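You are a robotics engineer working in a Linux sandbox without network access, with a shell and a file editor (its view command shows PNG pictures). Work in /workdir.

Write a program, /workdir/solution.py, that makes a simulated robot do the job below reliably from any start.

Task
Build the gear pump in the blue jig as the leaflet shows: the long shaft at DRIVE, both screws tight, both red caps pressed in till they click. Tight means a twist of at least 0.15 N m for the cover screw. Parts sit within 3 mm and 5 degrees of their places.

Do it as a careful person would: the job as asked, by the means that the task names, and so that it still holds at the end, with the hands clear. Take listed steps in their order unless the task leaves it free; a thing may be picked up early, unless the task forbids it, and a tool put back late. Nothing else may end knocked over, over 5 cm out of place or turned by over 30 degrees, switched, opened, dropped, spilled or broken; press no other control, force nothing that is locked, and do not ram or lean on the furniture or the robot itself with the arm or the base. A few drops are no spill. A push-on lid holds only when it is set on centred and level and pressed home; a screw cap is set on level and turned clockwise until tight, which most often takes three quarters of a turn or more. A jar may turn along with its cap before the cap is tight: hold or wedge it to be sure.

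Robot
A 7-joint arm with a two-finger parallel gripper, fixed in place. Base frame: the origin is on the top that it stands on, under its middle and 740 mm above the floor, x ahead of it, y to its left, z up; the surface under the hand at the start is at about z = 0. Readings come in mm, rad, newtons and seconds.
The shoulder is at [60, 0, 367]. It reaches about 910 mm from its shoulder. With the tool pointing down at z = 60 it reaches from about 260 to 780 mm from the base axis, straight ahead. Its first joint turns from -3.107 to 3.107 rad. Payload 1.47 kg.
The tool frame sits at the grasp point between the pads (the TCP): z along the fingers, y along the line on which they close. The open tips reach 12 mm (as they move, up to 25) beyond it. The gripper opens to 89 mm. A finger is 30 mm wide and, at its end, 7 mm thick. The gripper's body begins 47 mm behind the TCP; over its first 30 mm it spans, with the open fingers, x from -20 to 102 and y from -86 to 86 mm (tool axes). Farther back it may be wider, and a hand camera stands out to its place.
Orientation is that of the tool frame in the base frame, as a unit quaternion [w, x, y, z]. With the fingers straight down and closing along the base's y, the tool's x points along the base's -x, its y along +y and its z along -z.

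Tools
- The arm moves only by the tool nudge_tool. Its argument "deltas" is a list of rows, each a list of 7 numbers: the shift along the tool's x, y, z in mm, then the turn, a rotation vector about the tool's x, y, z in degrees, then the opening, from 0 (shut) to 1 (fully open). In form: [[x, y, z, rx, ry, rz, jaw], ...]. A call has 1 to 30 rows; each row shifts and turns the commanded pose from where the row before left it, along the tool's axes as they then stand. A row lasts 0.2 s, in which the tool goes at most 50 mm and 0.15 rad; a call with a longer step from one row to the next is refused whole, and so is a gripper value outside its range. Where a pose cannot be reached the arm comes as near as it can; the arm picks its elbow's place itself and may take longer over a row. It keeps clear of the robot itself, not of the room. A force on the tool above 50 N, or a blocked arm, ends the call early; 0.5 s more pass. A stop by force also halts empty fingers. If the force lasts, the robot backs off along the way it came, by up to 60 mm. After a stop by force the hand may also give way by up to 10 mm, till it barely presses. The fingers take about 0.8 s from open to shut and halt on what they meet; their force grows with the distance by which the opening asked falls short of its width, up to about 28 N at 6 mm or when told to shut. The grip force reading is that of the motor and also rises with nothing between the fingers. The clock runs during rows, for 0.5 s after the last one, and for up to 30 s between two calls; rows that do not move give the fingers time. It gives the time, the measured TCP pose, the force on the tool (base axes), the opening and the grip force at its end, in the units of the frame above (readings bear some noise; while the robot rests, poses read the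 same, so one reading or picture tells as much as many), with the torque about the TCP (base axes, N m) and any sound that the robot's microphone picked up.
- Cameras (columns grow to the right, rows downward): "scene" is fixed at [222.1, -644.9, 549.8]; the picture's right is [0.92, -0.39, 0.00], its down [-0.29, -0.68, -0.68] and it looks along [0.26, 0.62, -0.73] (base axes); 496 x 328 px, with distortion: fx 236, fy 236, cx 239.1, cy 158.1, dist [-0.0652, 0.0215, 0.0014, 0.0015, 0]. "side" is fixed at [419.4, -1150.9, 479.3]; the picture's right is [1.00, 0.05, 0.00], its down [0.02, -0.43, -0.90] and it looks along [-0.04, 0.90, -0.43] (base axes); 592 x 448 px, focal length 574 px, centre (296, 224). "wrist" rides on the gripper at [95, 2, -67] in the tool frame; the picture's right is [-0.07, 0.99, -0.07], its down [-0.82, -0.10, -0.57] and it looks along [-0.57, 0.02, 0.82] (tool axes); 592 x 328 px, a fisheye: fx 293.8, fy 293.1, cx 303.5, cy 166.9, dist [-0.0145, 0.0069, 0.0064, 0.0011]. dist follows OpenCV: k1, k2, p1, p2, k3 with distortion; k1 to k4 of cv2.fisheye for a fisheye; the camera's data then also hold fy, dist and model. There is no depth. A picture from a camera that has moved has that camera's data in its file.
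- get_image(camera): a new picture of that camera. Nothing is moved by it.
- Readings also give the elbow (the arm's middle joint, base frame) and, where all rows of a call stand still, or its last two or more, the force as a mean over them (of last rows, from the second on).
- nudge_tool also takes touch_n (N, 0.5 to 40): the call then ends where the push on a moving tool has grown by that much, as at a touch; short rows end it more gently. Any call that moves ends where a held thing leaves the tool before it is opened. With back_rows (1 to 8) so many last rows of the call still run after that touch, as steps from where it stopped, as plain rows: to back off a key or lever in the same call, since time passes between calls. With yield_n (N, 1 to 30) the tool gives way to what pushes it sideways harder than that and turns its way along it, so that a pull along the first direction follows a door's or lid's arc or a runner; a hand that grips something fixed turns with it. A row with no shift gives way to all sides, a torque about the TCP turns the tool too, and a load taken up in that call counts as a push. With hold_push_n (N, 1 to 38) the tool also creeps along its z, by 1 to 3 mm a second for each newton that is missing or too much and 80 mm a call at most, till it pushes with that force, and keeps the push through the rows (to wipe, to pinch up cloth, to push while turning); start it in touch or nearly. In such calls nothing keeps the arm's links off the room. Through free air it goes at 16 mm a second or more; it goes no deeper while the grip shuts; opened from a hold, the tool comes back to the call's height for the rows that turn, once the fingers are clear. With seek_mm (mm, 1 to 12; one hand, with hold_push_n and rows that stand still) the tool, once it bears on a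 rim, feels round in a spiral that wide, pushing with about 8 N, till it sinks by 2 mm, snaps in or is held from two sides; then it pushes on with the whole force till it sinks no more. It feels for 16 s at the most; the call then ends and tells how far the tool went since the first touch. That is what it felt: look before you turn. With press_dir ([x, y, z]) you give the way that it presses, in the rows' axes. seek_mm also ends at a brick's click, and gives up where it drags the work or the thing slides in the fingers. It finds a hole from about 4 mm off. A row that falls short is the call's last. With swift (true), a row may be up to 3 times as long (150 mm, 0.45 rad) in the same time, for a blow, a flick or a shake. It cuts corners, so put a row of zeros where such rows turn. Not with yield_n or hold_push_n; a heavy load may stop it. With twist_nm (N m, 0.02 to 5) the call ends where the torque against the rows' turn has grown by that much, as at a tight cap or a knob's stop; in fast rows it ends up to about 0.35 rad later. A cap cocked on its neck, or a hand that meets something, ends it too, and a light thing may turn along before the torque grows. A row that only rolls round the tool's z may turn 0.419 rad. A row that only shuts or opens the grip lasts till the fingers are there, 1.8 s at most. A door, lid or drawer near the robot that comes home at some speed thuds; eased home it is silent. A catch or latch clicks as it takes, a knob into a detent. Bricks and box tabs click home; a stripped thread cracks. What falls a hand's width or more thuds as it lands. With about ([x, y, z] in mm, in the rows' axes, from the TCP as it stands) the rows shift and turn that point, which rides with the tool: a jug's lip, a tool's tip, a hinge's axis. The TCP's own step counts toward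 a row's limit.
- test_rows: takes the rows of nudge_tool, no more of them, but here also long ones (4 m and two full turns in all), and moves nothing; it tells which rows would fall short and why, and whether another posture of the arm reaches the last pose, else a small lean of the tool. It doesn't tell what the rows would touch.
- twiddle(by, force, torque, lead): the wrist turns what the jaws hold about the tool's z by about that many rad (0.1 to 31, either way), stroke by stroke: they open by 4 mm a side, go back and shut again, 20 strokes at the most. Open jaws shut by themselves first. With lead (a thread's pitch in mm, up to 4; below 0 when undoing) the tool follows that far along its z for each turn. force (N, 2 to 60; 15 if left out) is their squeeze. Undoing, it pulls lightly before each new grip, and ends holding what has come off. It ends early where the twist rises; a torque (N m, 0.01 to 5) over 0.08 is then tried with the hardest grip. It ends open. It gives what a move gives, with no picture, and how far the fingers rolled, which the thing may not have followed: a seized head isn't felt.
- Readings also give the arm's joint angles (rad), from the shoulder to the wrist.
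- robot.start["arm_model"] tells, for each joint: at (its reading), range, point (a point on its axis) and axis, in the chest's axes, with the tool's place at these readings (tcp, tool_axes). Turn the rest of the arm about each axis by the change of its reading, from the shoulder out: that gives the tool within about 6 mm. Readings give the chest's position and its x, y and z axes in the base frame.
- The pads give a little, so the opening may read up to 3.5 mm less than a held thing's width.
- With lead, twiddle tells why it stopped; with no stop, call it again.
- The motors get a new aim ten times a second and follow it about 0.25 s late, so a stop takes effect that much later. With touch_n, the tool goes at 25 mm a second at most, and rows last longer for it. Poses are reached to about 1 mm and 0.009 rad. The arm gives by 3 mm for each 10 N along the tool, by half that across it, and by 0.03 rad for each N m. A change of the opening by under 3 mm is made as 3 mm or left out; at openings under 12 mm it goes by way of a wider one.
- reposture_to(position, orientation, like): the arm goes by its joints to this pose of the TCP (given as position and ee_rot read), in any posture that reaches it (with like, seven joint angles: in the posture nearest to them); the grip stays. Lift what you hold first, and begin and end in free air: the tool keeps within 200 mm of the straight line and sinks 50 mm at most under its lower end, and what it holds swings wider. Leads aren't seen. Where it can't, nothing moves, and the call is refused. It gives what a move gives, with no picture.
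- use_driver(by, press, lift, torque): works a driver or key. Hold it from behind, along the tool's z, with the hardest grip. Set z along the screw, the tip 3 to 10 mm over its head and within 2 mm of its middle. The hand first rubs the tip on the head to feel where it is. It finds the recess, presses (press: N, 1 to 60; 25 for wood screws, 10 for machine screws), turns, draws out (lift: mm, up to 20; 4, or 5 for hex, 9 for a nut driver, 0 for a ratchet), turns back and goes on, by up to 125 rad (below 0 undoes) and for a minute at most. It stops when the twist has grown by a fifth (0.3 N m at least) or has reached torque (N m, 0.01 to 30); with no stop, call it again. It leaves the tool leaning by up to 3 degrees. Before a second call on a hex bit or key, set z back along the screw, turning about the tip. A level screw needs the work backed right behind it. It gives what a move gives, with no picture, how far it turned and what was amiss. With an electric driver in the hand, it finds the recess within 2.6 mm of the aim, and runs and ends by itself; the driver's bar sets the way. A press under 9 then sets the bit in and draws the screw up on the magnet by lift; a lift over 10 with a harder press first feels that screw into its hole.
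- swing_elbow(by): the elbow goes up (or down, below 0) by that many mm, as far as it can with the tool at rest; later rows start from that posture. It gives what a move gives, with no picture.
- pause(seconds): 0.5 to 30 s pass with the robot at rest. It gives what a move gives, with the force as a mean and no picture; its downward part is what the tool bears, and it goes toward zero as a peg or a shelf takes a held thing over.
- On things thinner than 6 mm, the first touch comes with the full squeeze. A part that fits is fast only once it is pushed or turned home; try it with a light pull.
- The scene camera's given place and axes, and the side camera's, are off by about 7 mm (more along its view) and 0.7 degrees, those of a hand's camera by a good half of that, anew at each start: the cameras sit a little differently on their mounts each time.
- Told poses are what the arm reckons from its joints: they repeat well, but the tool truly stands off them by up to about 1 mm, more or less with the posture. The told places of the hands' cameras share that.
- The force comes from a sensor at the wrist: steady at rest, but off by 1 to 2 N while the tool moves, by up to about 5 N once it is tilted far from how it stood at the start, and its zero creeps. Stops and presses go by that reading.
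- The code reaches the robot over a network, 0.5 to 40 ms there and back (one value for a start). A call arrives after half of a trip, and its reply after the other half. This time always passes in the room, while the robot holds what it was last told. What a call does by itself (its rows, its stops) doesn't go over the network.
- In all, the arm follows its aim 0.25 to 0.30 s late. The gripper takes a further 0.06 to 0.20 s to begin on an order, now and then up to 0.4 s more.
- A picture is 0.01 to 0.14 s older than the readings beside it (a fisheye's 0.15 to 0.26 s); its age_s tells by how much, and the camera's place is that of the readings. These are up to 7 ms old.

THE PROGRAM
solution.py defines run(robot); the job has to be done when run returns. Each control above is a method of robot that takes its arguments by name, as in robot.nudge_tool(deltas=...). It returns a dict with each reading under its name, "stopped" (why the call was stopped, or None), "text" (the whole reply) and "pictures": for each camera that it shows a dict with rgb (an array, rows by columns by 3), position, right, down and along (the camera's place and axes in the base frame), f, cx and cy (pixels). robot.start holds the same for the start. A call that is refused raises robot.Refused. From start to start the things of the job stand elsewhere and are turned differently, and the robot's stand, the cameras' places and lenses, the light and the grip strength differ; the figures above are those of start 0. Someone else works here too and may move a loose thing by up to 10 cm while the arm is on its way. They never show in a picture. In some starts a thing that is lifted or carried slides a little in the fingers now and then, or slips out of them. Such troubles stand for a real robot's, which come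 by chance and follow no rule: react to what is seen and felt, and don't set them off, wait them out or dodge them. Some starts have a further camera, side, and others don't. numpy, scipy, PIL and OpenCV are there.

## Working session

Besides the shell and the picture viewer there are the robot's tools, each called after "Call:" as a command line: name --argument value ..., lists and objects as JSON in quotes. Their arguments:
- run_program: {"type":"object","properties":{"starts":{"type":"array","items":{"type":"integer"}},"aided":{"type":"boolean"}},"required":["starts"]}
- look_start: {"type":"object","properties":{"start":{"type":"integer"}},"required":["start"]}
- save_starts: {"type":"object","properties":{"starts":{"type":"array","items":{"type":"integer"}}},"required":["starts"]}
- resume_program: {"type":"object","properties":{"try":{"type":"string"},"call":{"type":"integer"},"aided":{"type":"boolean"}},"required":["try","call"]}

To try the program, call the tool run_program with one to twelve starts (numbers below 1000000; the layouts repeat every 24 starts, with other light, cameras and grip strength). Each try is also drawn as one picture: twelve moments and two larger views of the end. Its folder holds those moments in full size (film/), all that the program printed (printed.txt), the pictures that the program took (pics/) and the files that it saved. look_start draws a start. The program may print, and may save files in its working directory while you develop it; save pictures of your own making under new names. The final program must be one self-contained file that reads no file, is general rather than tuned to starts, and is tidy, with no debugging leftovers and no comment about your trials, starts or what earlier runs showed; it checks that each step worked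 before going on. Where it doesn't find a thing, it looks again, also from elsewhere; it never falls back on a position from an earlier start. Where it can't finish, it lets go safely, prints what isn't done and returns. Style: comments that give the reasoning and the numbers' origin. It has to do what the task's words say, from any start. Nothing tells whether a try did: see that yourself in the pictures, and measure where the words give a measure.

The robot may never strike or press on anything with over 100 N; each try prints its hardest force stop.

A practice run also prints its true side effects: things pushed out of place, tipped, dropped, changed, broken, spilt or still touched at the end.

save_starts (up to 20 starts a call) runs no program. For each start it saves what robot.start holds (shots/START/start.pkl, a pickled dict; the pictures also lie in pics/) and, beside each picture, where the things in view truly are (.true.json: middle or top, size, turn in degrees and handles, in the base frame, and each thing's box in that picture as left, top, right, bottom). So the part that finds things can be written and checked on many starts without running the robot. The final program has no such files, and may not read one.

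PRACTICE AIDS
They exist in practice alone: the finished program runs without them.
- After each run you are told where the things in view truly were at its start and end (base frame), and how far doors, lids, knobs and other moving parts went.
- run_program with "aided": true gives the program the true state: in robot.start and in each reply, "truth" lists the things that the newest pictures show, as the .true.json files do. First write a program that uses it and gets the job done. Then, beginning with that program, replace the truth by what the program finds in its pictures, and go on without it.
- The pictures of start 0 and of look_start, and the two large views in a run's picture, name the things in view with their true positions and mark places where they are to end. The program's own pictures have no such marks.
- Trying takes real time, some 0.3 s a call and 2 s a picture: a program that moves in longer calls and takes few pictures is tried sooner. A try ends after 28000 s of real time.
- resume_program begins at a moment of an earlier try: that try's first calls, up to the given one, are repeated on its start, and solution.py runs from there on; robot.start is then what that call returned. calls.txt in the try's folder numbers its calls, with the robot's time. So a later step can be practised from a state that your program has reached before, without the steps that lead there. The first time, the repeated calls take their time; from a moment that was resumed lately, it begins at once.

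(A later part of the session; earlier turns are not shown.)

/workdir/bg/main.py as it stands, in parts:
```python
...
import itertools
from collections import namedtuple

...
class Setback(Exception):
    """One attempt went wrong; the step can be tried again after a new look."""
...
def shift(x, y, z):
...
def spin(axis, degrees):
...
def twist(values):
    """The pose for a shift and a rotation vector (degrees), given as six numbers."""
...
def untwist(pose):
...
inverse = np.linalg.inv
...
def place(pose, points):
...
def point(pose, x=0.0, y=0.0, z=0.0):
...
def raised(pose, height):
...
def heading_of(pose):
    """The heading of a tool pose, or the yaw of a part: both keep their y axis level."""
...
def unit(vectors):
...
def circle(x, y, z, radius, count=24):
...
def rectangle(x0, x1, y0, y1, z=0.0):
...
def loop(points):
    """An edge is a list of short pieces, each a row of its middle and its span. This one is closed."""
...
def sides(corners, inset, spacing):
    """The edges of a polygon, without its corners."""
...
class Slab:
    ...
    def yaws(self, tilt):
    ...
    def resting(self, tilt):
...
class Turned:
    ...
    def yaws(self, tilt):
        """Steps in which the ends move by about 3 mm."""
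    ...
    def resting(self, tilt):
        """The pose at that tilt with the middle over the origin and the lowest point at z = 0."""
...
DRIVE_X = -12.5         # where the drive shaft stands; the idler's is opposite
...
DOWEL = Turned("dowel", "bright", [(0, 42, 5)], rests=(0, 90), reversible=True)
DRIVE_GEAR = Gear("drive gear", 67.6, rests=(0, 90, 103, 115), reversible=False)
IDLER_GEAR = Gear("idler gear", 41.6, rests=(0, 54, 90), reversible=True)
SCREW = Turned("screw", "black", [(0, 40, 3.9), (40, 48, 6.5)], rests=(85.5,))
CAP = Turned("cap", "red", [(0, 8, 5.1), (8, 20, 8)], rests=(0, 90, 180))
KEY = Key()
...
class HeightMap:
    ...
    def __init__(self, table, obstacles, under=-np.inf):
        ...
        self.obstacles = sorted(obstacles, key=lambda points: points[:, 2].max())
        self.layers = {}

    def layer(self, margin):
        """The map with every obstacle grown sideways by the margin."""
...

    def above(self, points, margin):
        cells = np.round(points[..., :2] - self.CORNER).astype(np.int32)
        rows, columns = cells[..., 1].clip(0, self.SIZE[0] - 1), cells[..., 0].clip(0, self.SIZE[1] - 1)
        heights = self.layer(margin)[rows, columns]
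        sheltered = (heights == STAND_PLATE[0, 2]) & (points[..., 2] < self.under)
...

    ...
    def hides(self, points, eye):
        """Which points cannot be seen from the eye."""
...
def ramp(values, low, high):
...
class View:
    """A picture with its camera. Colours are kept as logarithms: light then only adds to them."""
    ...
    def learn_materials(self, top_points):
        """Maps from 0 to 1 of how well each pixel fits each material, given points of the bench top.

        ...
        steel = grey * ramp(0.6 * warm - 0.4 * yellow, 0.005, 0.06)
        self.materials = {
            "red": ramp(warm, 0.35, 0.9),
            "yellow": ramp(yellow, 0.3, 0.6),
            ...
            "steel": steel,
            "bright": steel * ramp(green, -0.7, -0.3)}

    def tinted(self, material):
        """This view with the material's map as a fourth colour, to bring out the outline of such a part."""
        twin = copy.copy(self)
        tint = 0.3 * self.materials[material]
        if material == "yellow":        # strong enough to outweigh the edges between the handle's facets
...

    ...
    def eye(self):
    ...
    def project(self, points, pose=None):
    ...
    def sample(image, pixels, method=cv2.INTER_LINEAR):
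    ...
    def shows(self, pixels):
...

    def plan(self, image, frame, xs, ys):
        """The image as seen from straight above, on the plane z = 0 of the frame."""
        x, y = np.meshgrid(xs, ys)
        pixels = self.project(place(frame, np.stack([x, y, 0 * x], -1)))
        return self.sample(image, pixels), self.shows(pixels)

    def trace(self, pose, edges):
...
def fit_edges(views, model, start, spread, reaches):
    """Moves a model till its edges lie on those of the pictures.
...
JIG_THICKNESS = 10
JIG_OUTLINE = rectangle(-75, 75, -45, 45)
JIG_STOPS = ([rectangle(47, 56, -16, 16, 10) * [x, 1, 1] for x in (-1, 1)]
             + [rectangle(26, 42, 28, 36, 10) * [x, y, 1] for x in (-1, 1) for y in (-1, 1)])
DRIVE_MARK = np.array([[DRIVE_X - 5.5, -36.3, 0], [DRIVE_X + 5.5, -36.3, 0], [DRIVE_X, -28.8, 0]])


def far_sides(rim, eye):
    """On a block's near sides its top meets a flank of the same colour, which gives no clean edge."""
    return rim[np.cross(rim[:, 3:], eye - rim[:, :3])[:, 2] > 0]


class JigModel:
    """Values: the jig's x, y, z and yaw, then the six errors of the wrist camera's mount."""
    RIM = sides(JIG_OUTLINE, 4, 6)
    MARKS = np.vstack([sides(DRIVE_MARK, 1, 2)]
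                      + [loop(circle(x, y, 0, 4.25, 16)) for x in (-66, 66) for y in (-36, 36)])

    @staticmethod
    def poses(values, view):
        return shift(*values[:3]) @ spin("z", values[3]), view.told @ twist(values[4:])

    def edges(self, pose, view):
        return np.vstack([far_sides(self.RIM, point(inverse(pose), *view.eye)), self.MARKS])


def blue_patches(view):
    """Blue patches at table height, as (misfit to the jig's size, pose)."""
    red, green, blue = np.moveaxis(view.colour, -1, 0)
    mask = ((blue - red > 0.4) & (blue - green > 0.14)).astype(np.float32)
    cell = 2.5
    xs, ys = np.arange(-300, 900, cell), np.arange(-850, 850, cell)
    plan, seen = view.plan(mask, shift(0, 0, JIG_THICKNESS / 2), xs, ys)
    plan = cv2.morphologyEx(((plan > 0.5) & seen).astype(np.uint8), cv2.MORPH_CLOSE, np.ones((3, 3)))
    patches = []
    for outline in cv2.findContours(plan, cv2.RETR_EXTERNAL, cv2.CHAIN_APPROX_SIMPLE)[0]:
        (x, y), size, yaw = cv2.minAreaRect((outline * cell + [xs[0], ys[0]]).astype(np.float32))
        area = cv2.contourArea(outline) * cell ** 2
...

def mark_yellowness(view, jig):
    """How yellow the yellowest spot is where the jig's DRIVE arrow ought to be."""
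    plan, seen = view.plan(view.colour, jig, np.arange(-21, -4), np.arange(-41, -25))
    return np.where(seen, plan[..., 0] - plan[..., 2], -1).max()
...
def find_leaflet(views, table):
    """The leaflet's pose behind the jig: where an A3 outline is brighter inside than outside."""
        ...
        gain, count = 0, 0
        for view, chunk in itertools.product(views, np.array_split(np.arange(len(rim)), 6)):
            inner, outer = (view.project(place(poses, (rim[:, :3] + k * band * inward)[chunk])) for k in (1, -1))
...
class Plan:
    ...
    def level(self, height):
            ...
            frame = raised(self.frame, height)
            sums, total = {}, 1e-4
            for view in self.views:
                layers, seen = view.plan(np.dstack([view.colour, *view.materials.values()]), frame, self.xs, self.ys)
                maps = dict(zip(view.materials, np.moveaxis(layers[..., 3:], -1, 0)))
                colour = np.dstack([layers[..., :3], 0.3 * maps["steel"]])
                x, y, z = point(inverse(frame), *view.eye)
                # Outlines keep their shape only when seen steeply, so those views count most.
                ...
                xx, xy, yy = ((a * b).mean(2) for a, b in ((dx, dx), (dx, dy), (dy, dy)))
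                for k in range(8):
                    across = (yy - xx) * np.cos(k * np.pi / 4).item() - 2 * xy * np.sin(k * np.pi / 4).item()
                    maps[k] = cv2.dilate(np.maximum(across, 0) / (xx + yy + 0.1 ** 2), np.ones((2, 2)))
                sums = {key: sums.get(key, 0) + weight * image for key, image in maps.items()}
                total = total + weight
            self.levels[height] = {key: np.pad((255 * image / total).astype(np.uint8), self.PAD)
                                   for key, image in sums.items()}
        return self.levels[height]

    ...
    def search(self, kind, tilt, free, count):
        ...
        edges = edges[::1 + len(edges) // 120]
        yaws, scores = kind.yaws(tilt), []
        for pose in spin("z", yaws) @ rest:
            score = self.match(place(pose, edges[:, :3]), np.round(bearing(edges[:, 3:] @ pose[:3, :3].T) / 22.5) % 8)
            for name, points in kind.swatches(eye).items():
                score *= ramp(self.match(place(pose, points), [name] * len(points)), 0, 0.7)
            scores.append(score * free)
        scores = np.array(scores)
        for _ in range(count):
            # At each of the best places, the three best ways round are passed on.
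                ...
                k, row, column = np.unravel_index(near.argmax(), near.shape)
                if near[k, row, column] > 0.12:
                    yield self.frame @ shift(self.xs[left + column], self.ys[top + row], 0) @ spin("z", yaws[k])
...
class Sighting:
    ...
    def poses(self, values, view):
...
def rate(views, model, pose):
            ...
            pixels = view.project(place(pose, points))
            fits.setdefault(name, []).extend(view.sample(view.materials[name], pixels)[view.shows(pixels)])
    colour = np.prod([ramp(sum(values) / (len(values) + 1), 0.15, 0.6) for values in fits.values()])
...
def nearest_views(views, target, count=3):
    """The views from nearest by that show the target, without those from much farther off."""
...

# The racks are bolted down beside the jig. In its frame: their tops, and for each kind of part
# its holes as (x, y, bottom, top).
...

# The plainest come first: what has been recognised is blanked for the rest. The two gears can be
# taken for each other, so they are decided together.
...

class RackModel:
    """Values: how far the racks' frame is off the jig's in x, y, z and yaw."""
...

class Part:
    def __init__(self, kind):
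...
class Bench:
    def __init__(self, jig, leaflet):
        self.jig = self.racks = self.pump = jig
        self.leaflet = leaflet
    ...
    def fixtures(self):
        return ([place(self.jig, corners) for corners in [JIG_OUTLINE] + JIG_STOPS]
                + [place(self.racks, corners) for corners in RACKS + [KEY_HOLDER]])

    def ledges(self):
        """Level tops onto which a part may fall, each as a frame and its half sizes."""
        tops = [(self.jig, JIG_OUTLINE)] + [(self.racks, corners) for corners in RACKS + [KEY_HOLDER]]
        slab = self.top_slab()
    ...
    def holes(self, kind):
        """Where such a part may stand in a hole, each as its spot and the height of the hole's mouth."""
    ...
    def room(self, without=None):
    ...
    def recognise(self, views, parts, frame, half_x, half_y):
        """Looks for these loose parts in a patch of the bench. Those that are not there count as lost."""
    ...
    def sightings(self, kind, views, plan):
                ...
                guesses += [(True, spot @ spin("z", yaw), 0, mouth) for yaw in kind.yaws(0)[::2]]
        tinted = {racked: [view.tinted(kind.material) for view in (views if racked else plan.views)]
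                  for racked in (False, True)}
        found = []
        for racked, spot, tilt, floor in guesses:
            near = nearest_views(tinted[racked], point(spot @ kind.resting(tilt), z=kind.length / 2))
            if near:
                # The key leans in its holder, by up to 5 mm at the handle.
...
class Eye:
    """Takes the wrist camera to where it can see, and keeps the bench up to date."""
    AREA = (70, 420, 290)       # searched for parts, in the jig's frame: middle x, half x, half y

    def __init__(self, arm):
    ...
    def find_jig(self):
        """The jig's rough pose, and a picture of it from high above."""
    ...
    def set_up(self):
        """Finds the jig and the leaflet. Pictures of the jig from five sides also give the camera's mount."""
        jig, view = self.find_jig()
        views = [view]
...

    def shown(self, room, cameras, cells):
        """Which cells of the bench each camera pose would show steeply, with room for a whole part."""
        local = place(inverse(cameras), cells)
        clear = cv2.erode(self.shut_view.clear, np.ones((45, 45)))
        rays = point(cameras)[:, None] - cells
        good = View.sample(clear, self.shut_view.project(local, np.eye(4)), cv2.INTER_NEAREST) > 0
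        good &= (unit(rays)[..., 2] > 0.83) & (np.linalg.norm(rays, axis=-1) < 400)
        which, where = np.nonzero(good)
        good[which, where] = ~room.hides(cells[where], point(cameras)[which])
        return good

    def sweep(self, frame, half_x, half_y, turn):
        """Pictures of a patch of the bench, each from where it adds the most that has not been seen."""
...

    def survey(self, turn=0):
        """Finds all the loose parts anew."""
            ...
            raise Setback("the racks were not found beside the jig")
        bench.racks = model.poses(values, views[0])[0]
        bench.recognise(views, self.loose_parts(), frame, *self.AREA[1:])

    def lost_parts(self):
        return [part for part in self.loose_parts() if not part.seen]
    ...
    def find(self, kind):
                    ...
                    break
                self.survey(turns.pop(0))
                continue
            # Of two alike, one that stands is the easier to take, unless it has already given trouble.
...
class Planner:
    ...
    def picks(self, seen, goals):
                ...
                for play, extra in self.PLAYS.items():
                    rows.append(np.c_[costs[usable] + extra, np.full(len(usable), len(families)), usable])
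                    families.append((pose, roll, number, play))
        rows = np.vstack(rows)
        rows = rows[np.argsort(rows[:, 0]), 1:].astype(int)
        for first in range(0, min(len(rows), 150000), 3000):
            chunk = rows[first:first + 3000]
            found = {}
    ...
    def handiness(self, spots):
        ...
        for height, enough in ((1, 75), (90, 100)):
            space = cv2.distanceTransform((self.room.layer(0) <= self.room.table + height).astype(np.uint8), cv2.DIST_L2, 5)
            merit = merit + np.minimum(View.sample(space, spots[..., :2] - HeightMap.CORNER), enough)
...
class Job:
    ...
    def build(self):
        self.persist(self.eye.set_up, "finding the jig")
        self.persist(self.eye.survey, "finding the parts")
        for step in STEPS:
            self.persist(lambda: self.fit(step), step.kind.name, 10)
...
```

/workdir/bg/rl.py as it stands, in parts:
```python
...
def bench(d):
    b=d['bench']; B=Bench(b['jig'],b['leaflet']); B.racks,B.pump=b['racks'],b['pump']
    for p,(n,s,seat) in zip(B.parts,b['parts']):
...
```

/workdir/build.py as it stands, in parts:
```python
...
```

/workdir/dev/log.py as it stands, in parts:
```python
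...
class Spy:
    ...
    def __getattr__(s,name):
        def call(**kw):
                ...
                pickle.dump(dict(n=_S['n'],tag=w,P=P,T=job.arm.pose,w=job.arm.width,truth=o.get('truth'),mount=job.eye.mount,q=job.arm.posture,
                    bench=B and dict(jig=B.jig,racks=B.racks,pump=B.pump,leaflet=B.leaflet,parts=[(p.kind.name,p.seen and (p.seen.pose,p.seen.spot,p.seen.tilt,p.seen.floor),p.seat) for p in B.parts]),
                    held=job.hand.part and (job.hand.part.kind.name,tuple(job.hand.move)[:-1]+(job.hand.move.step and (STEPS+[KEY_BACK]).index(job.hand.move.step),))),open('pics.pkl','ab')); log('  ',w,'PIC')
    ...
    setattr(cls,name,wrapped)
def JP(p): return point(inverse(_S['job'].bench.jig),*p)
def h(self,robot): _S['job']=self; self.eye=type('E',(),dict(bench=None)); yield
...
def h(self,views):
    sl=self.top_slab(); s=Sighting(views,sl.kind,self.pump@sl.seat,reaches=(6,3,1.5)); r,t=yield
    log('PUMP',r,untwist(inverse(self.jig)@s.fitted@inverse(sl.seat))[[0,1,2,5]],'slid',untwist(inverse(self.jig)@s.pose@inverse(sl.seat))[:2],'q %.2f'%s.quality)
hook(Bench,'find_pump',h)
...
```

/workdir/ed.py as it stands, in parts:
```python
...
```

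```bash
cd /workdir && python3 - <<'EOF'
from ed import sub
sub(3,'''        self.layers = {}

    def layer(self, margin):''','''        self.heights = np.array([table] + [points[:, 2].max() for points in self.obstacles])
        self.layers = {}

    def layer(self, margin):
        """The number of the height in each cell, with every obstacle grown sideways by the margin."""
        if margin not in self.layers:
            self.layers[margin] = np.zeros(self.SIZE, np.uint8)
            rim = circle(0, 0, 0, max(margin - 0.5, 0), 12)[:, :2]      # drawing adds half a cell
            for number, points in enumerate(self.obstacles, 1):
                grown = (points[:, None, :2] + rim - self.CORNER).reshape(-1, 2)
                hull = cv2.convexHull(np.round(grown * 16).astype(np.int32))
                cv2.fillConvexPoly(self.layers[margin], hull, number, shift=4)
        return self.layers[margin]

''',end='    def above(self, points, margin):')
sub(3,"heights = self.layer(margin)[rows, columns]","heights = self.heights[self.layer(margin)[rows, columns]]")
sub(8,"space = cv2.distanceTransform((self.room.layer(0) <= self.room.table + height).astype(np.uint8), cv2.DIST_L2, 5)",
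"free = (self.room.heights <= self.room.table + height).astype(np.uint8)[self.room.layer(0)]\n            space = cv2.distanceTransform(free, cv2.DIST_L2, 5)")
sub(7,'''    def shown(self, room, cameras, cells):''','''    def shown(self, room, cameras, cells):
        """Which cells of the bench each camera pose would show steeply, with room for a whole part."""
        clear = cv2.erode(self.shut_view.clear, np.ones((45, 45)))
        shown = np.zeros((len(cameras), len(cells)), bool)
        for good, camera in zip(shown, cameras):
            rays = point(camera) - cells
            good[:] = (unit(rays)[:, 2] > 0.83) & (np.linalg.norm(rays, axis=1) < 400)
            good[good] = View.sample(clear, self.shut_view.project(cells[good], camera), cv2.INTER_NEAREST) > 0
            good[good] = ~room.hides(cells[good], point(camera))
        return shown

''',end='    def sweep(self')
sub(4,'''        self.materials = {
''','''        maps = {
''')
sub(4,'''            "bright": steel * ramp(green, -0.7, -0.3)}
''','''            "bright": steel * ramp(green, -0.7, -0.3)}
        self.materials = {name: np.round(255 * image).astype(np.uint8) for name, image in maps.items()}
''')
sub(4,"Maps from 0 to 1 of how well","Maps from 0 to 255 of how well")
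sub(4,"tint = 0.3 * self.materials[material]","tint = np.float32(0.3 / 255) * self.materials[material]")
sub(4,'''        x, y = np.meshgrid(xs, ys)
        pixels = self.project(place(frame, np.stack([x, y, 0 * x], -1)))
        return self.sample(image, pixels), self.shows(pixels)
''','''        strips = np.array_split(np.stack(np.meshgrid(xs, ys, [0]), -1)[:, :, 0], 8)
        pixels = np.concatenate([self.project(place(frame, strip)).astype(np.float32) for strip in strips])
        return [self.sample(image, pixels) for image in images] + [self.shows(pixels)]
''')
sub(4,'''    def plan(self, image, frame, xs, ys):
        """The image as seen from straight above, on the plane z = 0 of the frame."""''','''    def plan(self, images, frame, xs, ys):
        """The images as seen from straight above, on the plane z = 0 of the frame, and what of it is in view."""''')
sub(4,"view.plan(mask, shift","view.plan([mask], shift")
sub(4,"view.plan(view.colour, jig","view.plan([view.colour], jig")
sub(5,'''                layers, seen = view.plan(np.dstack([view.colour, *view.materials.values()]), frame, self.xs, self.ys)
                maps = dict(zip(view.materials, np.moveaxis(layers[..., 3:], -1, 0)))
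                colour = np.dstack([layers[..., :3], 0.3 * maps["steel"]])
''','''                colour, *layers, seen = view.plan([view.colour, *view.materials.values()], frame, self.xs, self.ys)
                maps = {name: layer / np.float32(255) for name, layer in zip(view.materials, layers)}
                colour = np.dstack([colour, 0.3 * maps["steel"]])
''')
sub(5,'''                sums = {key: sums.get(key, 0) + weight * image for key, image in maps.items()}
''','''                for key, image in maps.items():
                    sums[key] = sums.get(key, 0) + weight * image
''')
sub(5,'''        yaws, scores = kind.yaws(tilt), []
        for pose in spin("z", yaws) @ rest:
''','''        yaws = kind.yaws(tilt)
        scores = np.zeros((len(yaws), *free.shape), np.uint8)
        for k, pose in enumerate(spin("z", yaws) @ rest):
''')
sub(5,'''            scores.append(score * free)
        scores = np.array(scores)
''','''            scores[k] = 255 * score * free
''')
sub(5,"if near[k, row, column] > 0.12:","if near[k, row, column] > 30:")
sub(5,"extend(view.sample(view.materials[name], pixels)[view.shows(pixels)])","extend(view.sample(view.materials[name], pixels)[view.shows(pixels)] / 255)")
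sub(6,'''        tinted = {racked: [view.tinted(kind.material) for view in (views if racked else plan.views)]
                  for racked in (False, True)}
''','')
sub(6,'''            near = nearest_views(tinted[racked], point(spot @ kind.resting(tilt), z=kind.length / 2))
''','''            middle = point(spot @ kind.resting(tilt), z=kind.length / 2)
            near = [view.tinted(kind.material) for view in nearest_views(views if racked else plan.views, middle)]
''')
sub(5,"np.array_split(np.arange(len(rim)), 6)","np.array_split(np.arange(len(rim)), 18)")
sub(8,"        for first in range(0, min(len(rows), 150000), 3000):\n            chunk = rows[first:first + 3000]","        for first in range(0, min(len(rows), 150000), 1500):\n            chunk = rows[first:first + 1500]")
EOF
python3 build.py dev/log.py; time python3 t23.py 031_start25; cat > t24.py <<'EOF'
from rl import *
for run in sys.argv[1:]:
    D=pics(run); ds=[d for d in D.values() if d['tag'].startswith('survey')]
    if not ds: continue
    B=bench(ds[0]); views=[view(d,B) for d in ds]
    T={(t['name'],tuple(t['centre'])):t for d in ds for t in d['truth'] or []}
    dw=sorted([t for t in T.values() if t['name']=='pump dowel'],key=lambda t:point(inverse(B.jig),*t['centre'])[0])
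    model=RackModel(B.jig); v,sh=fit_edges(views,model,np.zeros(4),[2,2,.02,.5],(5,3,1.5)); R=model.poses(v,views[0])[0]
    print(run,v,'%.2f'%sh,'dowels',*[point(inverse(R),*t['centre']) for t in dw],'yaw',heading_of(B.jig).round(2),dw and dw[0]['yaw'],'mount',untwist(ds[0]['mount']))
EOF
./par t24.py $(ls runs | grep 031)
```

```text
loaded peak 96 MB now 96 traced peak 0
blue peak 130 MB now 115 traced peak 26
leaflet peak 161 MB now 133 traced peak 57
sweep peak 161 MB now 133 traced peak 15
views 15 peak 188 MB now 188 traced peak 86
(array([ 2.24, -1.29, -0.  , -0.93]), 0.35284486413002014)
recognise peak 314 MB now 314 traced peak 200
end plate peak 314 MB now 315 traced peak 74
bush peak 315 MB now 315 traced peak 42
screw peak 362 MB now 315 traced peak 122
cap peak 362 MB now 315 traced peak 46
rake peak 362 MB now 315 traced peak 47
031_start24 [-1.   -2.09 -1.01  0.76] 0.72 dowels [159.31 -19.2   16.51] [203.86 -19.25  16.51] yaw -46.61 -46.0 mount [-3.58  1.21  5.85 -0.45  0.55 -0.11]
031_start28 [-0.14  0.17 -1.08 -0.04] 0.97 dowels [159.72 -19.43  15.6 ] [203.65 -19.4   15.6 ] yaw -48.69 -49.0 mount [ 0.27 -0.41 -7.19 -0.   -0.19 -0.09]
031_start30 [-1.04  2.65  0.01 -1.19] 0.50 dowels [160.23 -21.12  14.7 ] [204.08 -20.07  14.7 ] yaw -43.34 -44.0 mount [-0.98  3.91 -1.83 -0.12  0.23 -0.79]
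031_start32 [-0.09  0.08 -0.56 -0.03] 0.99 dowels [159.11 -20.06  14.82] [203.71 -20.37  14.82] yaw -47.3 -47.0 mount [ 2.08  1.59 -4.9  -0.19 -0.29 -0.01]
031_start34 [-0.23  0.13 -0.5   0.07] 0.96 dowels [159.29 -19.91  15.27] [203.33 -20.5   15.27] yaw -49.82 -50.0 mount [-0.71 -3.6   3.13 -0.07 -0.59  0.16]
031_start36 [-0.08  0.43 -1.23  0.13] 0.91 dowels [159.25 -20.94  15.5 ] [203.08 -20.19  15.5 ] yaw -46.11 -46.0 mount [-2.04 -1.71 11.71 -0.63 -0.15  0.54]
031_start25 [ 2.24 -1.29 -0.   -0.93] 0.35 dowels [156.53 -18.72  14.32] [200.53 -18.9   14.32] yaw 1.17 0.0 mount [ 1.41  0.3  -2.12 -0.3   0.94 -1.06]
031_start29 [-0.08  0.22 -0.31  0.11] 0.93 dowels [159.21 -20.87  14.73] [203.76 -20.8   14.73] yaw -46.11 -46.0 mount [-1.26  0.77 -3.26 -0.48 -0.34 -0.16]
031_start31 [ 0.26 -0.21 -1.05 -0.19] 0.93 dowels [158.95 -19.59  16.68] [202.99 -19.13  16.68] yaw 2.19 2.0 mount [-0.76 -0.87  3.98 -0.25  0.34 -0.12]
031_start33 [ 0.13 -0.37 -1.16 -0.5 ] 0.77 dowels [159.24 -19.34  16.12] [202.52 -19.8   16.12] yaw -39.21 -40.0 mount [-0.94 -4.85 -8.63 -0.32  0.13 -0.51]
031_start35 [-1.57  4.1  -5.06 -0.72] 0.53 dowels [160.74 -25.42  21.05] [203.87 -25.93  21.05] yaw -42.65 -44.0 mount [-0.85  1.38  7.1  -0.13  0.28 -0.87]
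031_start61 [-0.25 -0.42 -0.66  0.16] 0.88 dowels [159.12 -20.26  15.62] [202.96 -20.66  15.62] yaw -44.65 -45.0 mount [-5.61 -0.03 -0.89 -0.23  0.28  0.08]
real	1m13.795s
user	1m14.473s
sys	0m0.492s
```

```bash
cd /workdir && ./par t24.py $(ls runs | grep 030); diff v/src_bak2/07_looking.py src/07_looking.py | head -40; cat t16.py
```

```text
030_start0 [-0.48  0.15 -0.33  0.07] 0.89 dowels [158.38 -19.65  14.88] [202.93 -19.3   14.88] yaw -46.43 -46.0 mount [-1.55  0.09 -0.71 -0.07 -0.15 -0.01]
030_start10 [-0.7  -0.22 -0.57  0.2 ] 0.95 dowels [160.14 -20.21  15.7 ] [204.18 -20.86  15.7 ] yaw -49.87 -50.0 mount [ 0.5  -2.73  0.85  0.02 -0.27  0.27]
030_start12 [ 0.76  0.09 -0.01  0.46] 0.58 dowels [157.33 -21.51  14.92] [201.17 -20.76  14.92] yaw -46.43 -46.0 mount [-2.62 -1.24 -1.8  -0.63 -0.04  0.69]
030_start2 [-0.94 -0.67 -1.76  0.48] 0.82 dowels [159.99 -20.62  16.76] [204.59 -20.48  16.76] yaw -42.94 -43.0 mount [-1.03  2.28 -4.53 -0.2   0.01  0.46]
030_start5 [ 0.    0.01 -0.51  0.09] 0.96 dowels [158.32 -20.81  15.84] [202.87 -20.72  15.84] yaw -46.11 -46.0 mount [ 1.7  -1.74  7.19 -0.16 -0.18 -0.32]
030_start7 [-0.38 -1.91 -0.01 -0.13] 0.56 dowels [159.01 -19.43  15.04] [203.06 -19.31  15.04] yaw 2.57 2.0 mount [-1.83 -0.55  4.58 -0.65  0.83 -0.38]
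030_start1 [ 0.31 -0.29 -0.54 -0.21] 0.89 dowels [158.14 -19.76  15.13] [202.14 -19.77  15.13] yaw 0.23 0.0 mount [-0.76  2.07  0.57 -0.24 -0.11  0.13]
030_start13 [ 0.69 -0.86 -1.89  0.48] 0.63 dowels [158.62 -19.5   17.35] [202.46 -19.88  17.35] yaw -44.98 -45.0 mount [ 0.92  2.19  1.28 -0.23 -0.31  0.5 ]
030_start4 [-0.19 -0.14 -1.    0.2 ] 0.98 dowels [160.12 -20.94  15.15] [204.06 -21.03  15.15] yaw -48.77 -49.0 mount [ 3.53  2.81  1.73  0.38 -0.16 -0.71]
030_start6 [-0.13 -0.22 -0.94 -0.19] 0.86 dowels [159.21 -20.11  15.32] [203.07 -19.6   15.32] yaw -43.62 -44.0 mount [-1.11 -0.57 -5.   -0.23  0.36 -0.36]
030_start8 [ 0.08 -0.68 -0.63  0.04] 0.98 dowels [158.58 -19.6   15.45] [203.17 -19.98  15.45] yaw -47.28 -47.0 mount [ 2.21  1.94 -7.97  0.09  0.24 -0.16]
84,86c84,87
<         values, share = fit_edges(close, JigModel(), np.r_[point(jig), heading_of(jig), np.zeros(6)],
<                                   [20, 20, 10, 5, 4, 4, 4, 0.5, 0.5, 0.5], (10, 7, 4, 3, 2, 1.5))
<         if share < 0.6:
---
>         fits = [fit_edges(close, JigModel(), np.r_[point(jig, z=z), heading_of(jig), np.zeros(6)],
>                           [20, 20, 10, 5, 4, 4, 4, 0.5, 0.5, 0.5], (20, 14, 10, 7, 4, 3, 2, 1.5)) for z in (-7, 0, 7)]
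>         values, share = max(fits, key=lambda fit: fit[1])
>         if share < 0.65:        # a true fit finds nine tenths of the edges, a false one about half
89c90
<         for view in views:
---
>         for view in views + close:
95d95
<         local = place(inverse(cameras), cells)
97,102c97,103
<         rays = point(cameras)[:, None] - cells
<         good = View.sample(clear, self.shut_view.project(local, np.eye(4)), cv2.INTER_NEAREST) > 0
<         good &= (unit(rays)[..., 2] > 0.83) & (np.linalg.norm(rays, axis=-1) < 400)
<         which, where = np.nonzero(good)
<         good[which, where] = ~room.hides(cells[where], point(cameras)[which])
<         return good
---
>         shown = np.zeros((len(cameras), len(cells)), bool)
>         for good, camera in zip(shown, cameras):
>             rays = point(camera) - cells
>             good[:] = (unit(rays)[:, 2] > 0.83) & (np.linalg.norm(rays, axis=1) < 400)
>             good[good] = View.sample(clear, self.shut_view.project(cells[good], camera), cv2.INTER_NEAREST) > 0
>             good[good] = ~room.hides(cells[good], point(camera))
>         return shown
207c208
<         views, turn = [], 0
---
>         views, turn = [], self.arm.favour
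from rl import *
for run in sys.argv[1:]:
    D=pics(run); ns=[n for n in sorted(D) if not D[n]['bench']]
    k=[i for i,n in enumerate(ns) if 'find_jig' in D[n]['tag'] and 'find_jig' not in D[ns[i+1]]['tag']]; ns=ns[k[0]:k[1] if len(k)>1 else None]
    v=view(D[ns[0]])
    for misfit,pose in blue_patches(v):
        marks=[mark_yellowness(v,pose@spin('z',y)) for y in (0,180)]
        if misfit<.45 and abs(marks[0]-marks[1])>.4: jig=pose@spin('z',180*np.argmax(marks)); break
    close=[view(D[n]) for n in ns[-5:]]; x0=np.r_[point(jig),heading_of(jig),np.zeros(6)]
    for R in ((10,7,4,3,2,1.5),(20,14,10,7,4,3,2,1.5)):
        values,share=fit_edges(close,JigModel(),x0,[20,20,10,5,4,4,4,.5,.5,.5],R)
        print(run,'%.2f'%misfit,np.array(marks),values-x0,'%.2f'%share)
```

```bash
cd /workdir && cat > t25.py <<'EOF'
from rl import *
class Both(JigModel):
    def edges(self,pose,view):
        e=point(inverse(pose),*view.eye); E=np.vstack([JigModel.edges(self,pose,view),far_sides(RackModel.RIMS-[0,0,.6,0,0,0],e)])
        return E[unit(e-E[:,:3])[:,2]>.6]
for run in sys.argv[1:]:
    D={n:d for n,d in pics(run).items() if n<130}; ds=[d for d in D.values() if d['tag'].startswith('survey')]
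    if not ds: continue
    B=bench(ds[0]); views=[view(dict(d,bench=None)) for d in ds]; close=[view(d) for d in D.values() if not d['bench']]
    T={(t['name'],tuple(t['centre'])):t for d in ds for t in d['truth'] or []}
    dw=sorted([t for t in T.values() if t['name']=='pump dowel'],key=lambda t:point(inverse(B.jig),*t['centre'])[0])
    x0=np.r_[point(B.jig),heading_of(B.jig),untwist(ds[0]['mount'])]; t=time.time()
    s0=fit_edges(close[-5:],JigModel(),x0,[20,20,10,5,4,4,4,.5,.5,.5],(1.5,))[1]
    v,sh=fit_edges(close[-5:]+views,Both(),x0,[20,20,10,5,4,4,4,1,1,1],(8,5,3,2,1.5)); J=shift(*v[:3])@spin('z',v[3])
    model=RackModel(J); v2,sh2=fit_edges(views,model,np.zeros(4),[2,2,.02,.5],(3,1.5))
    print(run[2:],'%.2f'%s0,'d',(v-x0)[:4].round(1),'%.2f'%sh,'racks',v2.round(1),'%.2f'%sh2,'dow',(np.mean([point(inverse(J),*t['centre']) for t in dw],0)-[181,-20,15]).round(1),'mount',v[4:].round(1),'%.0fs'%(time.time()-t))
EOF
./par t25.py $(ls runs | grep -e 031 -e 030) | sed -E 's/  +/ /g'
```

```text
0_start0 0.90 d [0.1 0. 0.2 0. ] 0.89 racks [-0.2 0.1 -0.8 -0. ] 0.91 dow [-0.9 0.7 -0.6] mount [-1.5 1.5 -0.8 0.3 -0.1 -0. ] 1s
0_start10 0.86 d [ 0. -0. 0. 0.1] 0.91 racks [ 0. -0.3 -0.7 0.1] 0.98 dow [ 0.4 -0.5 0.1] mount [ 0.1 -2. 0.8 0.2 -0.1 0.1] 1s
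0_start12 0.90 d [ 0.1 -0.1 0.5 0.6] 0.91 racks [ 0.4 0.1 -0.8 -0. ] 0.95 dow [-1.2 -1.4 -0.6] mount [-2.9 0.5 -2.2 -0.2 0.1 0.1] 1s
0_start2 0.96 d [0. 0.1 0.2 0.3] 0.95 racks [-0.1 -0.2 -0.9 0. ] 0.92 dow [ 0.5 -0.7 -0.2] mount [-1.8 3.4 -4.8 0. 0.3 0.2] 1s
0_start5 0.89 d [ 0.1 -0.1 0.1 0. ] 0.92 racks [ 0.2 -0.2 -0.7 0. ] 0.99 dow [-0.5 -0.5 0.2] mount [ 1.1 -1.2 7.1 -0. -0. -0.4] 1s
0_start7 0.92 d [ 0. 0.1 0.2 -0.5] 0.93 racks [ 0.1 -0.2 -0.7 0.1] 0.99 dow [-0.2 -0.1 -0.2] mount [-0.8 1.1 4.3 -0.2 0.4 0.1] 1s
1_start24 0.89 d [0.1 0. 0.2 0.3] 0.92 racks [ 0. -0.2 -0.7 0.1] 0.95 dow [-0.3 0.1 0.3] mount [-3.1 2.7 5.5 -0.1 0.5 -0.4] 1s
1_start28 0.90 d [ 0. 0. -0.1 -0.1] 0.94 racks [-0.1 -0.2 -0.8 0.1] 0.97 dow [ 0.6 0.8 -0.3] mount [-0.1 -0.1 -7.4 0.1 -0.1 -0. ] 1s
1_start30 0.86 d [-0. 0.1 0.1 -0.6] 0.91 racks [-0.2 -0.1 -0.8 0. ] 0.95 dow [-0.1 0. -0.4] mount [-0.3 4.5 -2.3 0. -0. -0.3] 0s
1_start32 0.88 d [ 0.1 0. 0.1 -0.1] 0.93 racks [-0.1 -0.1 -0.6 0. ] 0.99 dow [ 0.3 -0.1 -0.8] mount [ 2. 2. -5. -0.1 -0.3 0. ] 0s
1_start34 0.89 d [-0. 0. 0.1 0.1] 0.93 racks [-0. -0.1 -0.6 0. ] 0.97 dow [ 0.1 -0. -0.3] mount [-1.1 -3.2 3. 0. -0.5 0.1] 0s
1_start36 0.88 d [ 0. -0. 0.1 0.2] 0.90 racks [-0.1 0.1 -0.9 -0. ] 0.95 dow [ 0. -0.3 -0.8] mount [-2.6 -0.9 11.1 -0.5 0. 0.4] 1s
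0_start1 0.92 d [ 0. 0. 0.1 -0.3] 0.95 racks [ 0.1 -0.3 -0.7 0.1] 0.99 dow [-0.5 0.3 -0.5] mount [-1.2 2.5 0.6 -0.1 -0. 0.4] 1s
0_start13 0.95 d [ 0.1 -0. 0.4 0.4] 0.96 racks [ 0. -0.1 -0.7 0. ] 0.98 dow [ 0.2 -0.2 0. ] mount [ 0.7 3.2 0.8 -0. -0.2 0.1] 1s
0_start4 0.90 d [0. 0. 0. 0.1] 0.94 racks [-0.2 -0.2 -0.8 0.1] 0.99 dow [ 0.9 -1. -0.8] mount [ 3.4 2.9 1.7 0.4 -0.1 -0.8] 0s
0_start6 0.89 d [-0. 0. -0. -0.3] 0.91 racks [-0.1 -0.2 -0.7 0.1] 0.96 dow [ 0.1 0.2 -0.6] mount [-1. 0.3 -5.4 -0. 0.3 -0.1] 0s
0_start8 0.91 d [-0.1 0.1 0.4 -0. ] 0.93 racks [ 0.2 -0.2 -0.5 0. ] 0.99 dow [ 0.1 -0.2 -0.5] mount [ 2.9 1.9 -8.8 0. 0.1 -0.2] 0s
1_start25 0.95 d [-0.1 0. 0.1 -1.4] 0.93 racks [-0.1 -0.1 -1. 0. ] 0.98 dow [ 0.1 1.4 -0.8] mount [ 3. 1.8 -2.4 0. 0.2 0.2] 1s
1_start29 0.93 d [-0.1 0. -0.1 0. ] 0.94 racks [ 0. -0.2 -0.5 0. ] 0.97 dow [ 0.5 -0.2 -0.5] mount [-2.3 1.4 -2.9 -0.3 -0.1 -0.2] 1s
1_start31 0.86 d [ 0. -0. 0.3 -0.2] 0.91 racks [ 0.1 -0.1 -0.7 0. ] 0.96 dow [0.2 0.5 0.3] mount [-0.4 -0.4 3.4 -0.2 0.2 0. ] 1s
1_start33 0.87 d [-0. -0. 0.4 -0.5] 0.92 racks [-0. -0.2 -0.9 0. ] 0.95 dow [-0. -0. -0.5] mount [-0.2 -2.8 -9.5 0.1 -0.1 -0.2] 1s
1_start35 0.91 d [-0. 0. 1. -1.1] 0.93 racks [ 0.5 -0.2 -0.4 0. ] 0.98 dow [-0.1 -0.3 0. ] mount [ 0.9 1.4 6. -0.2 -0.3 0.2] 1s
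1_start61 0.88 d [-0. 0. 0.3 0.1] 0.92 racks [-0. -0.1 -0.7 0. ] 0.98 dow [-0.2 -0.7 -0.3] mount [-5.2 1.3 -1.4 0.1 0.2 -0.1] 0s
```

```bash
cd /workdir && python3 - <<'EOF'
from ed import sub
import re,glob
sub(4,'''DRIVE_MARK = np.array([[DRIVE_X - 5.5, -36.3, 0], [DRIVE_X + 5.5, -36.3, 0], [DRIVE_X, -28.8, 0]])
''','''DRIVE_MARK = np.array([[DRIVE_X - 5.5, -36.3, 0], [DRIVE_X + 5.5, -36.3, 0], [DRIVE_X, -28.8, 0]])

# The racks are bolted down with the jig: their tops, and for each kind of part its holes as
# (x, y, bottom, top).
RACKS = [rectangle(130, 320, -35, -5, 12), rectangle(135, 265, -132, -88, 8), rectangle(125, 220, 56, 84, 6)]
KEY_HOLDER = rectangle(282, 338, 55, 95, 40)
KEY_HANDLE = rectangle(272, 348, 64, 86, 111)
GEAR_HOLES = [(170, -110, -4, 8), (230, -110, -4, 8)]
RACK_HOLES = {DOWEL: [(159, -20, -6, 12), (203, -20, -6, 12)], SCREW: [(247, -20, -6, 12), (291, -20, -6, 12)],
              CAP: [(150, 70, -2, 6), (195, 70, -2, 6)], DRIVE_GEAR: GEAR_HOLES, IDLER_GEAR: GEAR_HOLES,
              KEY: [(310, 75, -6, 40)]}


class JigModel:
    """Values: the jig's x, y, z and yaw, then the six errors of the wrist camera's mount."""
    MARKS = np.vstack([sides(DRIVE_MARK, 1, 2)]
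                      + [loop(circle(x, y, 0, 4.25, 16)) for x in (-66, 66) for y in (-36, 36)])

    def __init__(self, racks):
        # The racks' rims are chamfered.
        self.rims = np.vstack([sides(JIG_OUTLINE, 4, 6)] + [sides(corners - [0, 0, 1.2], 6, 6) for corners in racks])

    @staticmethod
    def poses(values, view):
        return shift(*values[:3]) @ spin("z", values[3]), view.told @ twist(values[4:])

    def edges(self, pose, view):
        """On a block's near sides its top meets a flank of the same colour, which gives no clean edge."""
        rays = unit(point(inverse(pose), *view.eye) - self.rims[:, :3])
        return np.vstack([self.rims[(np.cross(self.rims[:, 3:], rays)[:, 2] > 0) & (rays[:, 2] > 0.5)], self.MARKS])


''',end='def blue_patches(view):')
sub(6,"# The racks are bolted down beside the jig.","",end="# The plainest come first")
sub(6,"class RackModel:","",end="class Part:")
sub(6,"self.jig = self.racks = self.pump = jig","self.jig = self.pump = jig")
sub(6,'''        return ([place(self.jig, corners) for corners in [JIG_OUTLINE] + JIG_STOPS]
                + [place(self.racks, corners) for corners in RACKS + [KEY_HOLDER]])
''','''        return [place(self.jig, corners) for corners in [JIG_OUTLINE, *JIG_STOPS, *RACKS, KEY_HOLDER]]
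''')
sub(6,"tops = [(self.jig, JIG_OUTLINE)] + [(self.racks, corners) for corners in RACKS + [KEY_HOLDER]]","tops = [(self.jig, corners) for corners in [JIG_OUTLINE, *RACKS, KEY_HOLDER]]")
sub(7,'''        """Finds the jig and the leaflet. Pictures of the jig from five sides also give the camera's mount."""
''','''        """Finds the jig, the leaflet and the parts."""
''')
sub(7,'''        fits = [fit_edges(close, JigModel()''','''        jig = self.calibrate(close, JigModel([]), raised(jig, np.array([-7, 0, 7])), (20, 14, 10))
        self.bench = Bench(jig, self.place_leaflet(views + close, jig))
        # The jig alone leaves its yaw open by a degree. The racks, seen from all over the bench, settle it.
        swept = self.sweep(*self.area, 0)
        jig = self.calibrate(close + swept, JigModel(RACKS), [jig], ())
        self.bench = Bench(jig, self.place_leaflet(views + close, jig))
        self.bench.recognise(swept, self.bench.parts, *self.area)

    def calibrate(self, views, model, guesses, reaches):
        """Returns the jig's pose and notes the camera's mount."""
        fits = [fit_edges(views, model, np.r_[point(jig), heading_of(jig), untwist(self.mount)],
                          [20, 20, 10, 5, 4, 4, 4, 0.6, 0.6, 0.6], reaches + (7, 4, 3, 2, 1.5)) for jig in guesses]
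        values, share = max(fits, key=lambda fit: fit[1])
        if share < 0.65:        # a true fit finds nine tenths of the edges, a false one about half
            raise Setback("the pictures of the jig do not agree")
        self.mount = twist(values[4:])
        return model.poses(values, views[0])[0]

    def place_leaflet(self, views, jig):
        for view in views:
            view.pose = view.told @ self.mount
        return find_leaflet(views, raised(jig, -JIG_THICKNESS))[0]

    @property
    def area(self):
        """The patch of the bench that is searched for parts: its frame and its half sizes."""
        return self.bench.top @ shift(70, 0, 0), 420, 290

''',end='    def shown(self, room')
sub(7,'''    AREA = (70, 420, 290)       # searched for parts, in the jig's frame: middle x, half x, half y
''','')
sub(7,'''    def survey(self, turn=0):''','',end='    def lost_parts(self):')
sub(7,"                self.survey(turns.pop(0))\n","                self.survey(turns.pop(0))\n")
sub(7,'''    def lost_parts(self):''','''    def survey(self, turn):
        """Finds all the loose parts anew."""
        self.bench.recognise(self.sweep(*self.area, turn), self.loose_parts(), *self.area)

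    def lost_parts(self):''')
sub(10,'''        self.persist(self.eye.set_up, "finding the jig")
        self.persist(self.eye.survey, "finding the parts")
''','''        self.persist(self.eye.set_up, "finding the jig and the parts")
''')
for p in glob.glob('src/*.py'):
    s=open(p).read(); s=s.replace('self.racks','self.jig').replace('bench.racks','bench.jig'); open(p,'w').write(s)
sub(5,'''                for k in range(8):
                    across''','''                for name, layer in zip(view.materials, layers):
                    sums[name] += weight * layer
                for k in range(8):
                    across = (yy - xx) * np.cos(k * np.pi / 4).item() - 2 * xy * np.sin(k * np.pi / 4).item()
                    sums[k] += 255 * weight * cv2.dilate(np.maximum(across, 0) / (xx + yy + 0.1 ** 2), np.ones((2, 2)))
                total += weight
            self.levels[height] = {key: np.pad((image / total).astype(np.uint8), self.PAD) for key, image in sums.items()}
''',end='        return self.levels[height]')
sub(5,'''                maps = {name: layer / np.float32(255) for name, layer in zip(view.materials, layers)}
                colour = np.dstack([colour, 0.3 * maps["steel"]])
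''','''                colour = np.dstack([colour, np.float32(0.3 / 255) * layers[list(view.materials).index("steel")]])
''')
sub(5,"sums, total = {}, 1e-4","sums, total = defaultdict(int), 1e-4")
sub(1,"from collections import namedtuple","from collections import defaultdict, namedtuple")
sub(8,"rows.append(np.c_[costs[usable] + extra, np.full(len(usable), len(families)), usable])","rows.append(np.float32([costs[usable] + extra, np.full(len(usable), len(families)), usable]).T)")
sub(8,'''        rows = rows[np.argsort(rows[:, 0]), 1:].astype(int)
        for first in range(0, min(len(rows), 150000), 1500):''','''        rows = rows[np.argsort(rows[:, 0])[:150000], 1:].astype(int)
        for first in range(0, len(rows), 1500):''')
sub('dev/log.py',"racks=B.racks,","")
sub('rl.py',"B.racks,B.pump=b['racks'],b['pump']","B.pump=b['pump']")
sub('t23.py',"model=RackModel(B.jig); print(fit_edges(views,model,np.zeros(4),[2,2,.02,.5],(5,3,1.5)))","B.jig=B.pump=job.eye.calibrate(views,JigModel(RACKS),[B.jig],())")
sub('t23.py',"rss('recognise');","rss('recognise'); print([(p.kind.name,p.seen and round(p.seen.evidence,1)) for p in B.parts]);")
EOF
grep -n "racks" src/*.py dev/x3.py; python3 build.py dev/log.py; time python3 t23.py 031_start25
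```

```text
src/02_parts.py:4:# All sizes of the parts, the jig and the racks were measured in calibrated wrist pictures and with
src/04_camera.py:204:# The racks are bolted down with the jig: their tops, and for each kind of part its holes as
src/04_camera.py:220:    def __init__(self, racks):
src/04_camera.py:221:        # The racks' rims are chamfered.
src/04_camera.py:222:        self.rims = np.vstack([sides(JIG_OUTLINE, 4, 6)] + [sides(corners - [0, 0, 1.2], 6, 6) for corners in racks])
src/06_bench.py:112:                view.cover(points, 2)       # it may hide what stands in the racks
src/07_looking.py:85:        # The jig alone leaves its yaw open by a degree. The racks, seen from all over the bench, settle it.
src/10_job.py:4:# In the pump's frame, which is the end plate's (for the key, in that of the racks):
dev/x3.py:5:    d=pickle.load(open('/workdir/v/b0.pkl','rb')); b=d['bench']; B=job.eye.bench=Bench(b['jig'],b['leaflet']); B.racks=b['racks']; job.eye.mount=d['mount']
dev/x3.py:8:    B.key.where=point(B.racks,310,75,52); job.done.add(SCREW_STEPS[1])
loaded peak 96 MB now 96 traced peak 0
blue peak 130 MB now 115 traced peak 26
leaflet peak 161 MB now 133 traced peak 57
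sweep peak 161 MB now 133 traced peak 15
views 15 peak 189 MB now 189 traced peak 86
recognise peak 298 MB now 248 traced peak 186
[('end plate', np.float64(15.4)), ('housing', np.float64(14.6)), ('cover', np.float64(14.6)), ('drive gear', np.float64(5.7)), ('idler gear', np.float64(3.6)), ('bush', np.float64(6.5)), ('dowel', np.float64(1.9)), ('screw', np.float64(6.9)), ('cap', np.float64(3.4)), ('bush', np.float64(6.3)), ('dowel', np.float64(1.6)), ('screw', np.float64(6.4)), ('cap', np.float64(3.8)), ('hex key', np.float64(8.7))]
end plate peak 298 MB now 249 traced peak 74
bush peak 298 MB now 249 traced peak 43
screw peak 344 MB now 249 traced peak 122
cap peak 344 MB now 249 traced peak 45
rake peak 344 MB now 249 traced peak 47
real	1m9.998s
user	1m11.989s
sys	0m0.500s
```

```bash
cd /workdir && python3 - <<'EOF'
from ed import sub
sub(7,'''        jig, view = self.find_jig()
''','''        self.bench, self.mount = None, np.eye(4)
        jig, view = self.find_jig()
''')
sub(7,'''        for _ in range(8):
            known = ''','''        holes = [point(spot, z=kind.length / 2) for spot, _ in bench.holes(kind)]
        parts = [part for part in self.loose_parts() if part.kind is kind]
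        for _ in range(14):
            known = [part for part in parts if part.where is not None]
            if not known:
                if holes:
                    parts[0].where = holes.pop()
                elif turns:
                    self.survey(turns.pop(0))
                continue
''',end='            # Of two alike')
sub(8,"range(0, len(rows), 1500):\n            chunk = rows[first:first + 1500]","range(0, len(rows), 800):\n            chunk = rows[first:first + 800]")
sub(10,"(for the key, in that of the racks)","(for the key, in the jig's)")
EOF
python3 build.py dev/log.py; python3 -m pyflakes main.py 2>&1 | head; (while true; do echo $(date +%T) $(free -m | awk '/Mem/{print $3}') $(pgrep -c python); sleep 20; done > v/mem.txt 2>&1 &)
```

```text
python3.13: No module named pyflakes
```

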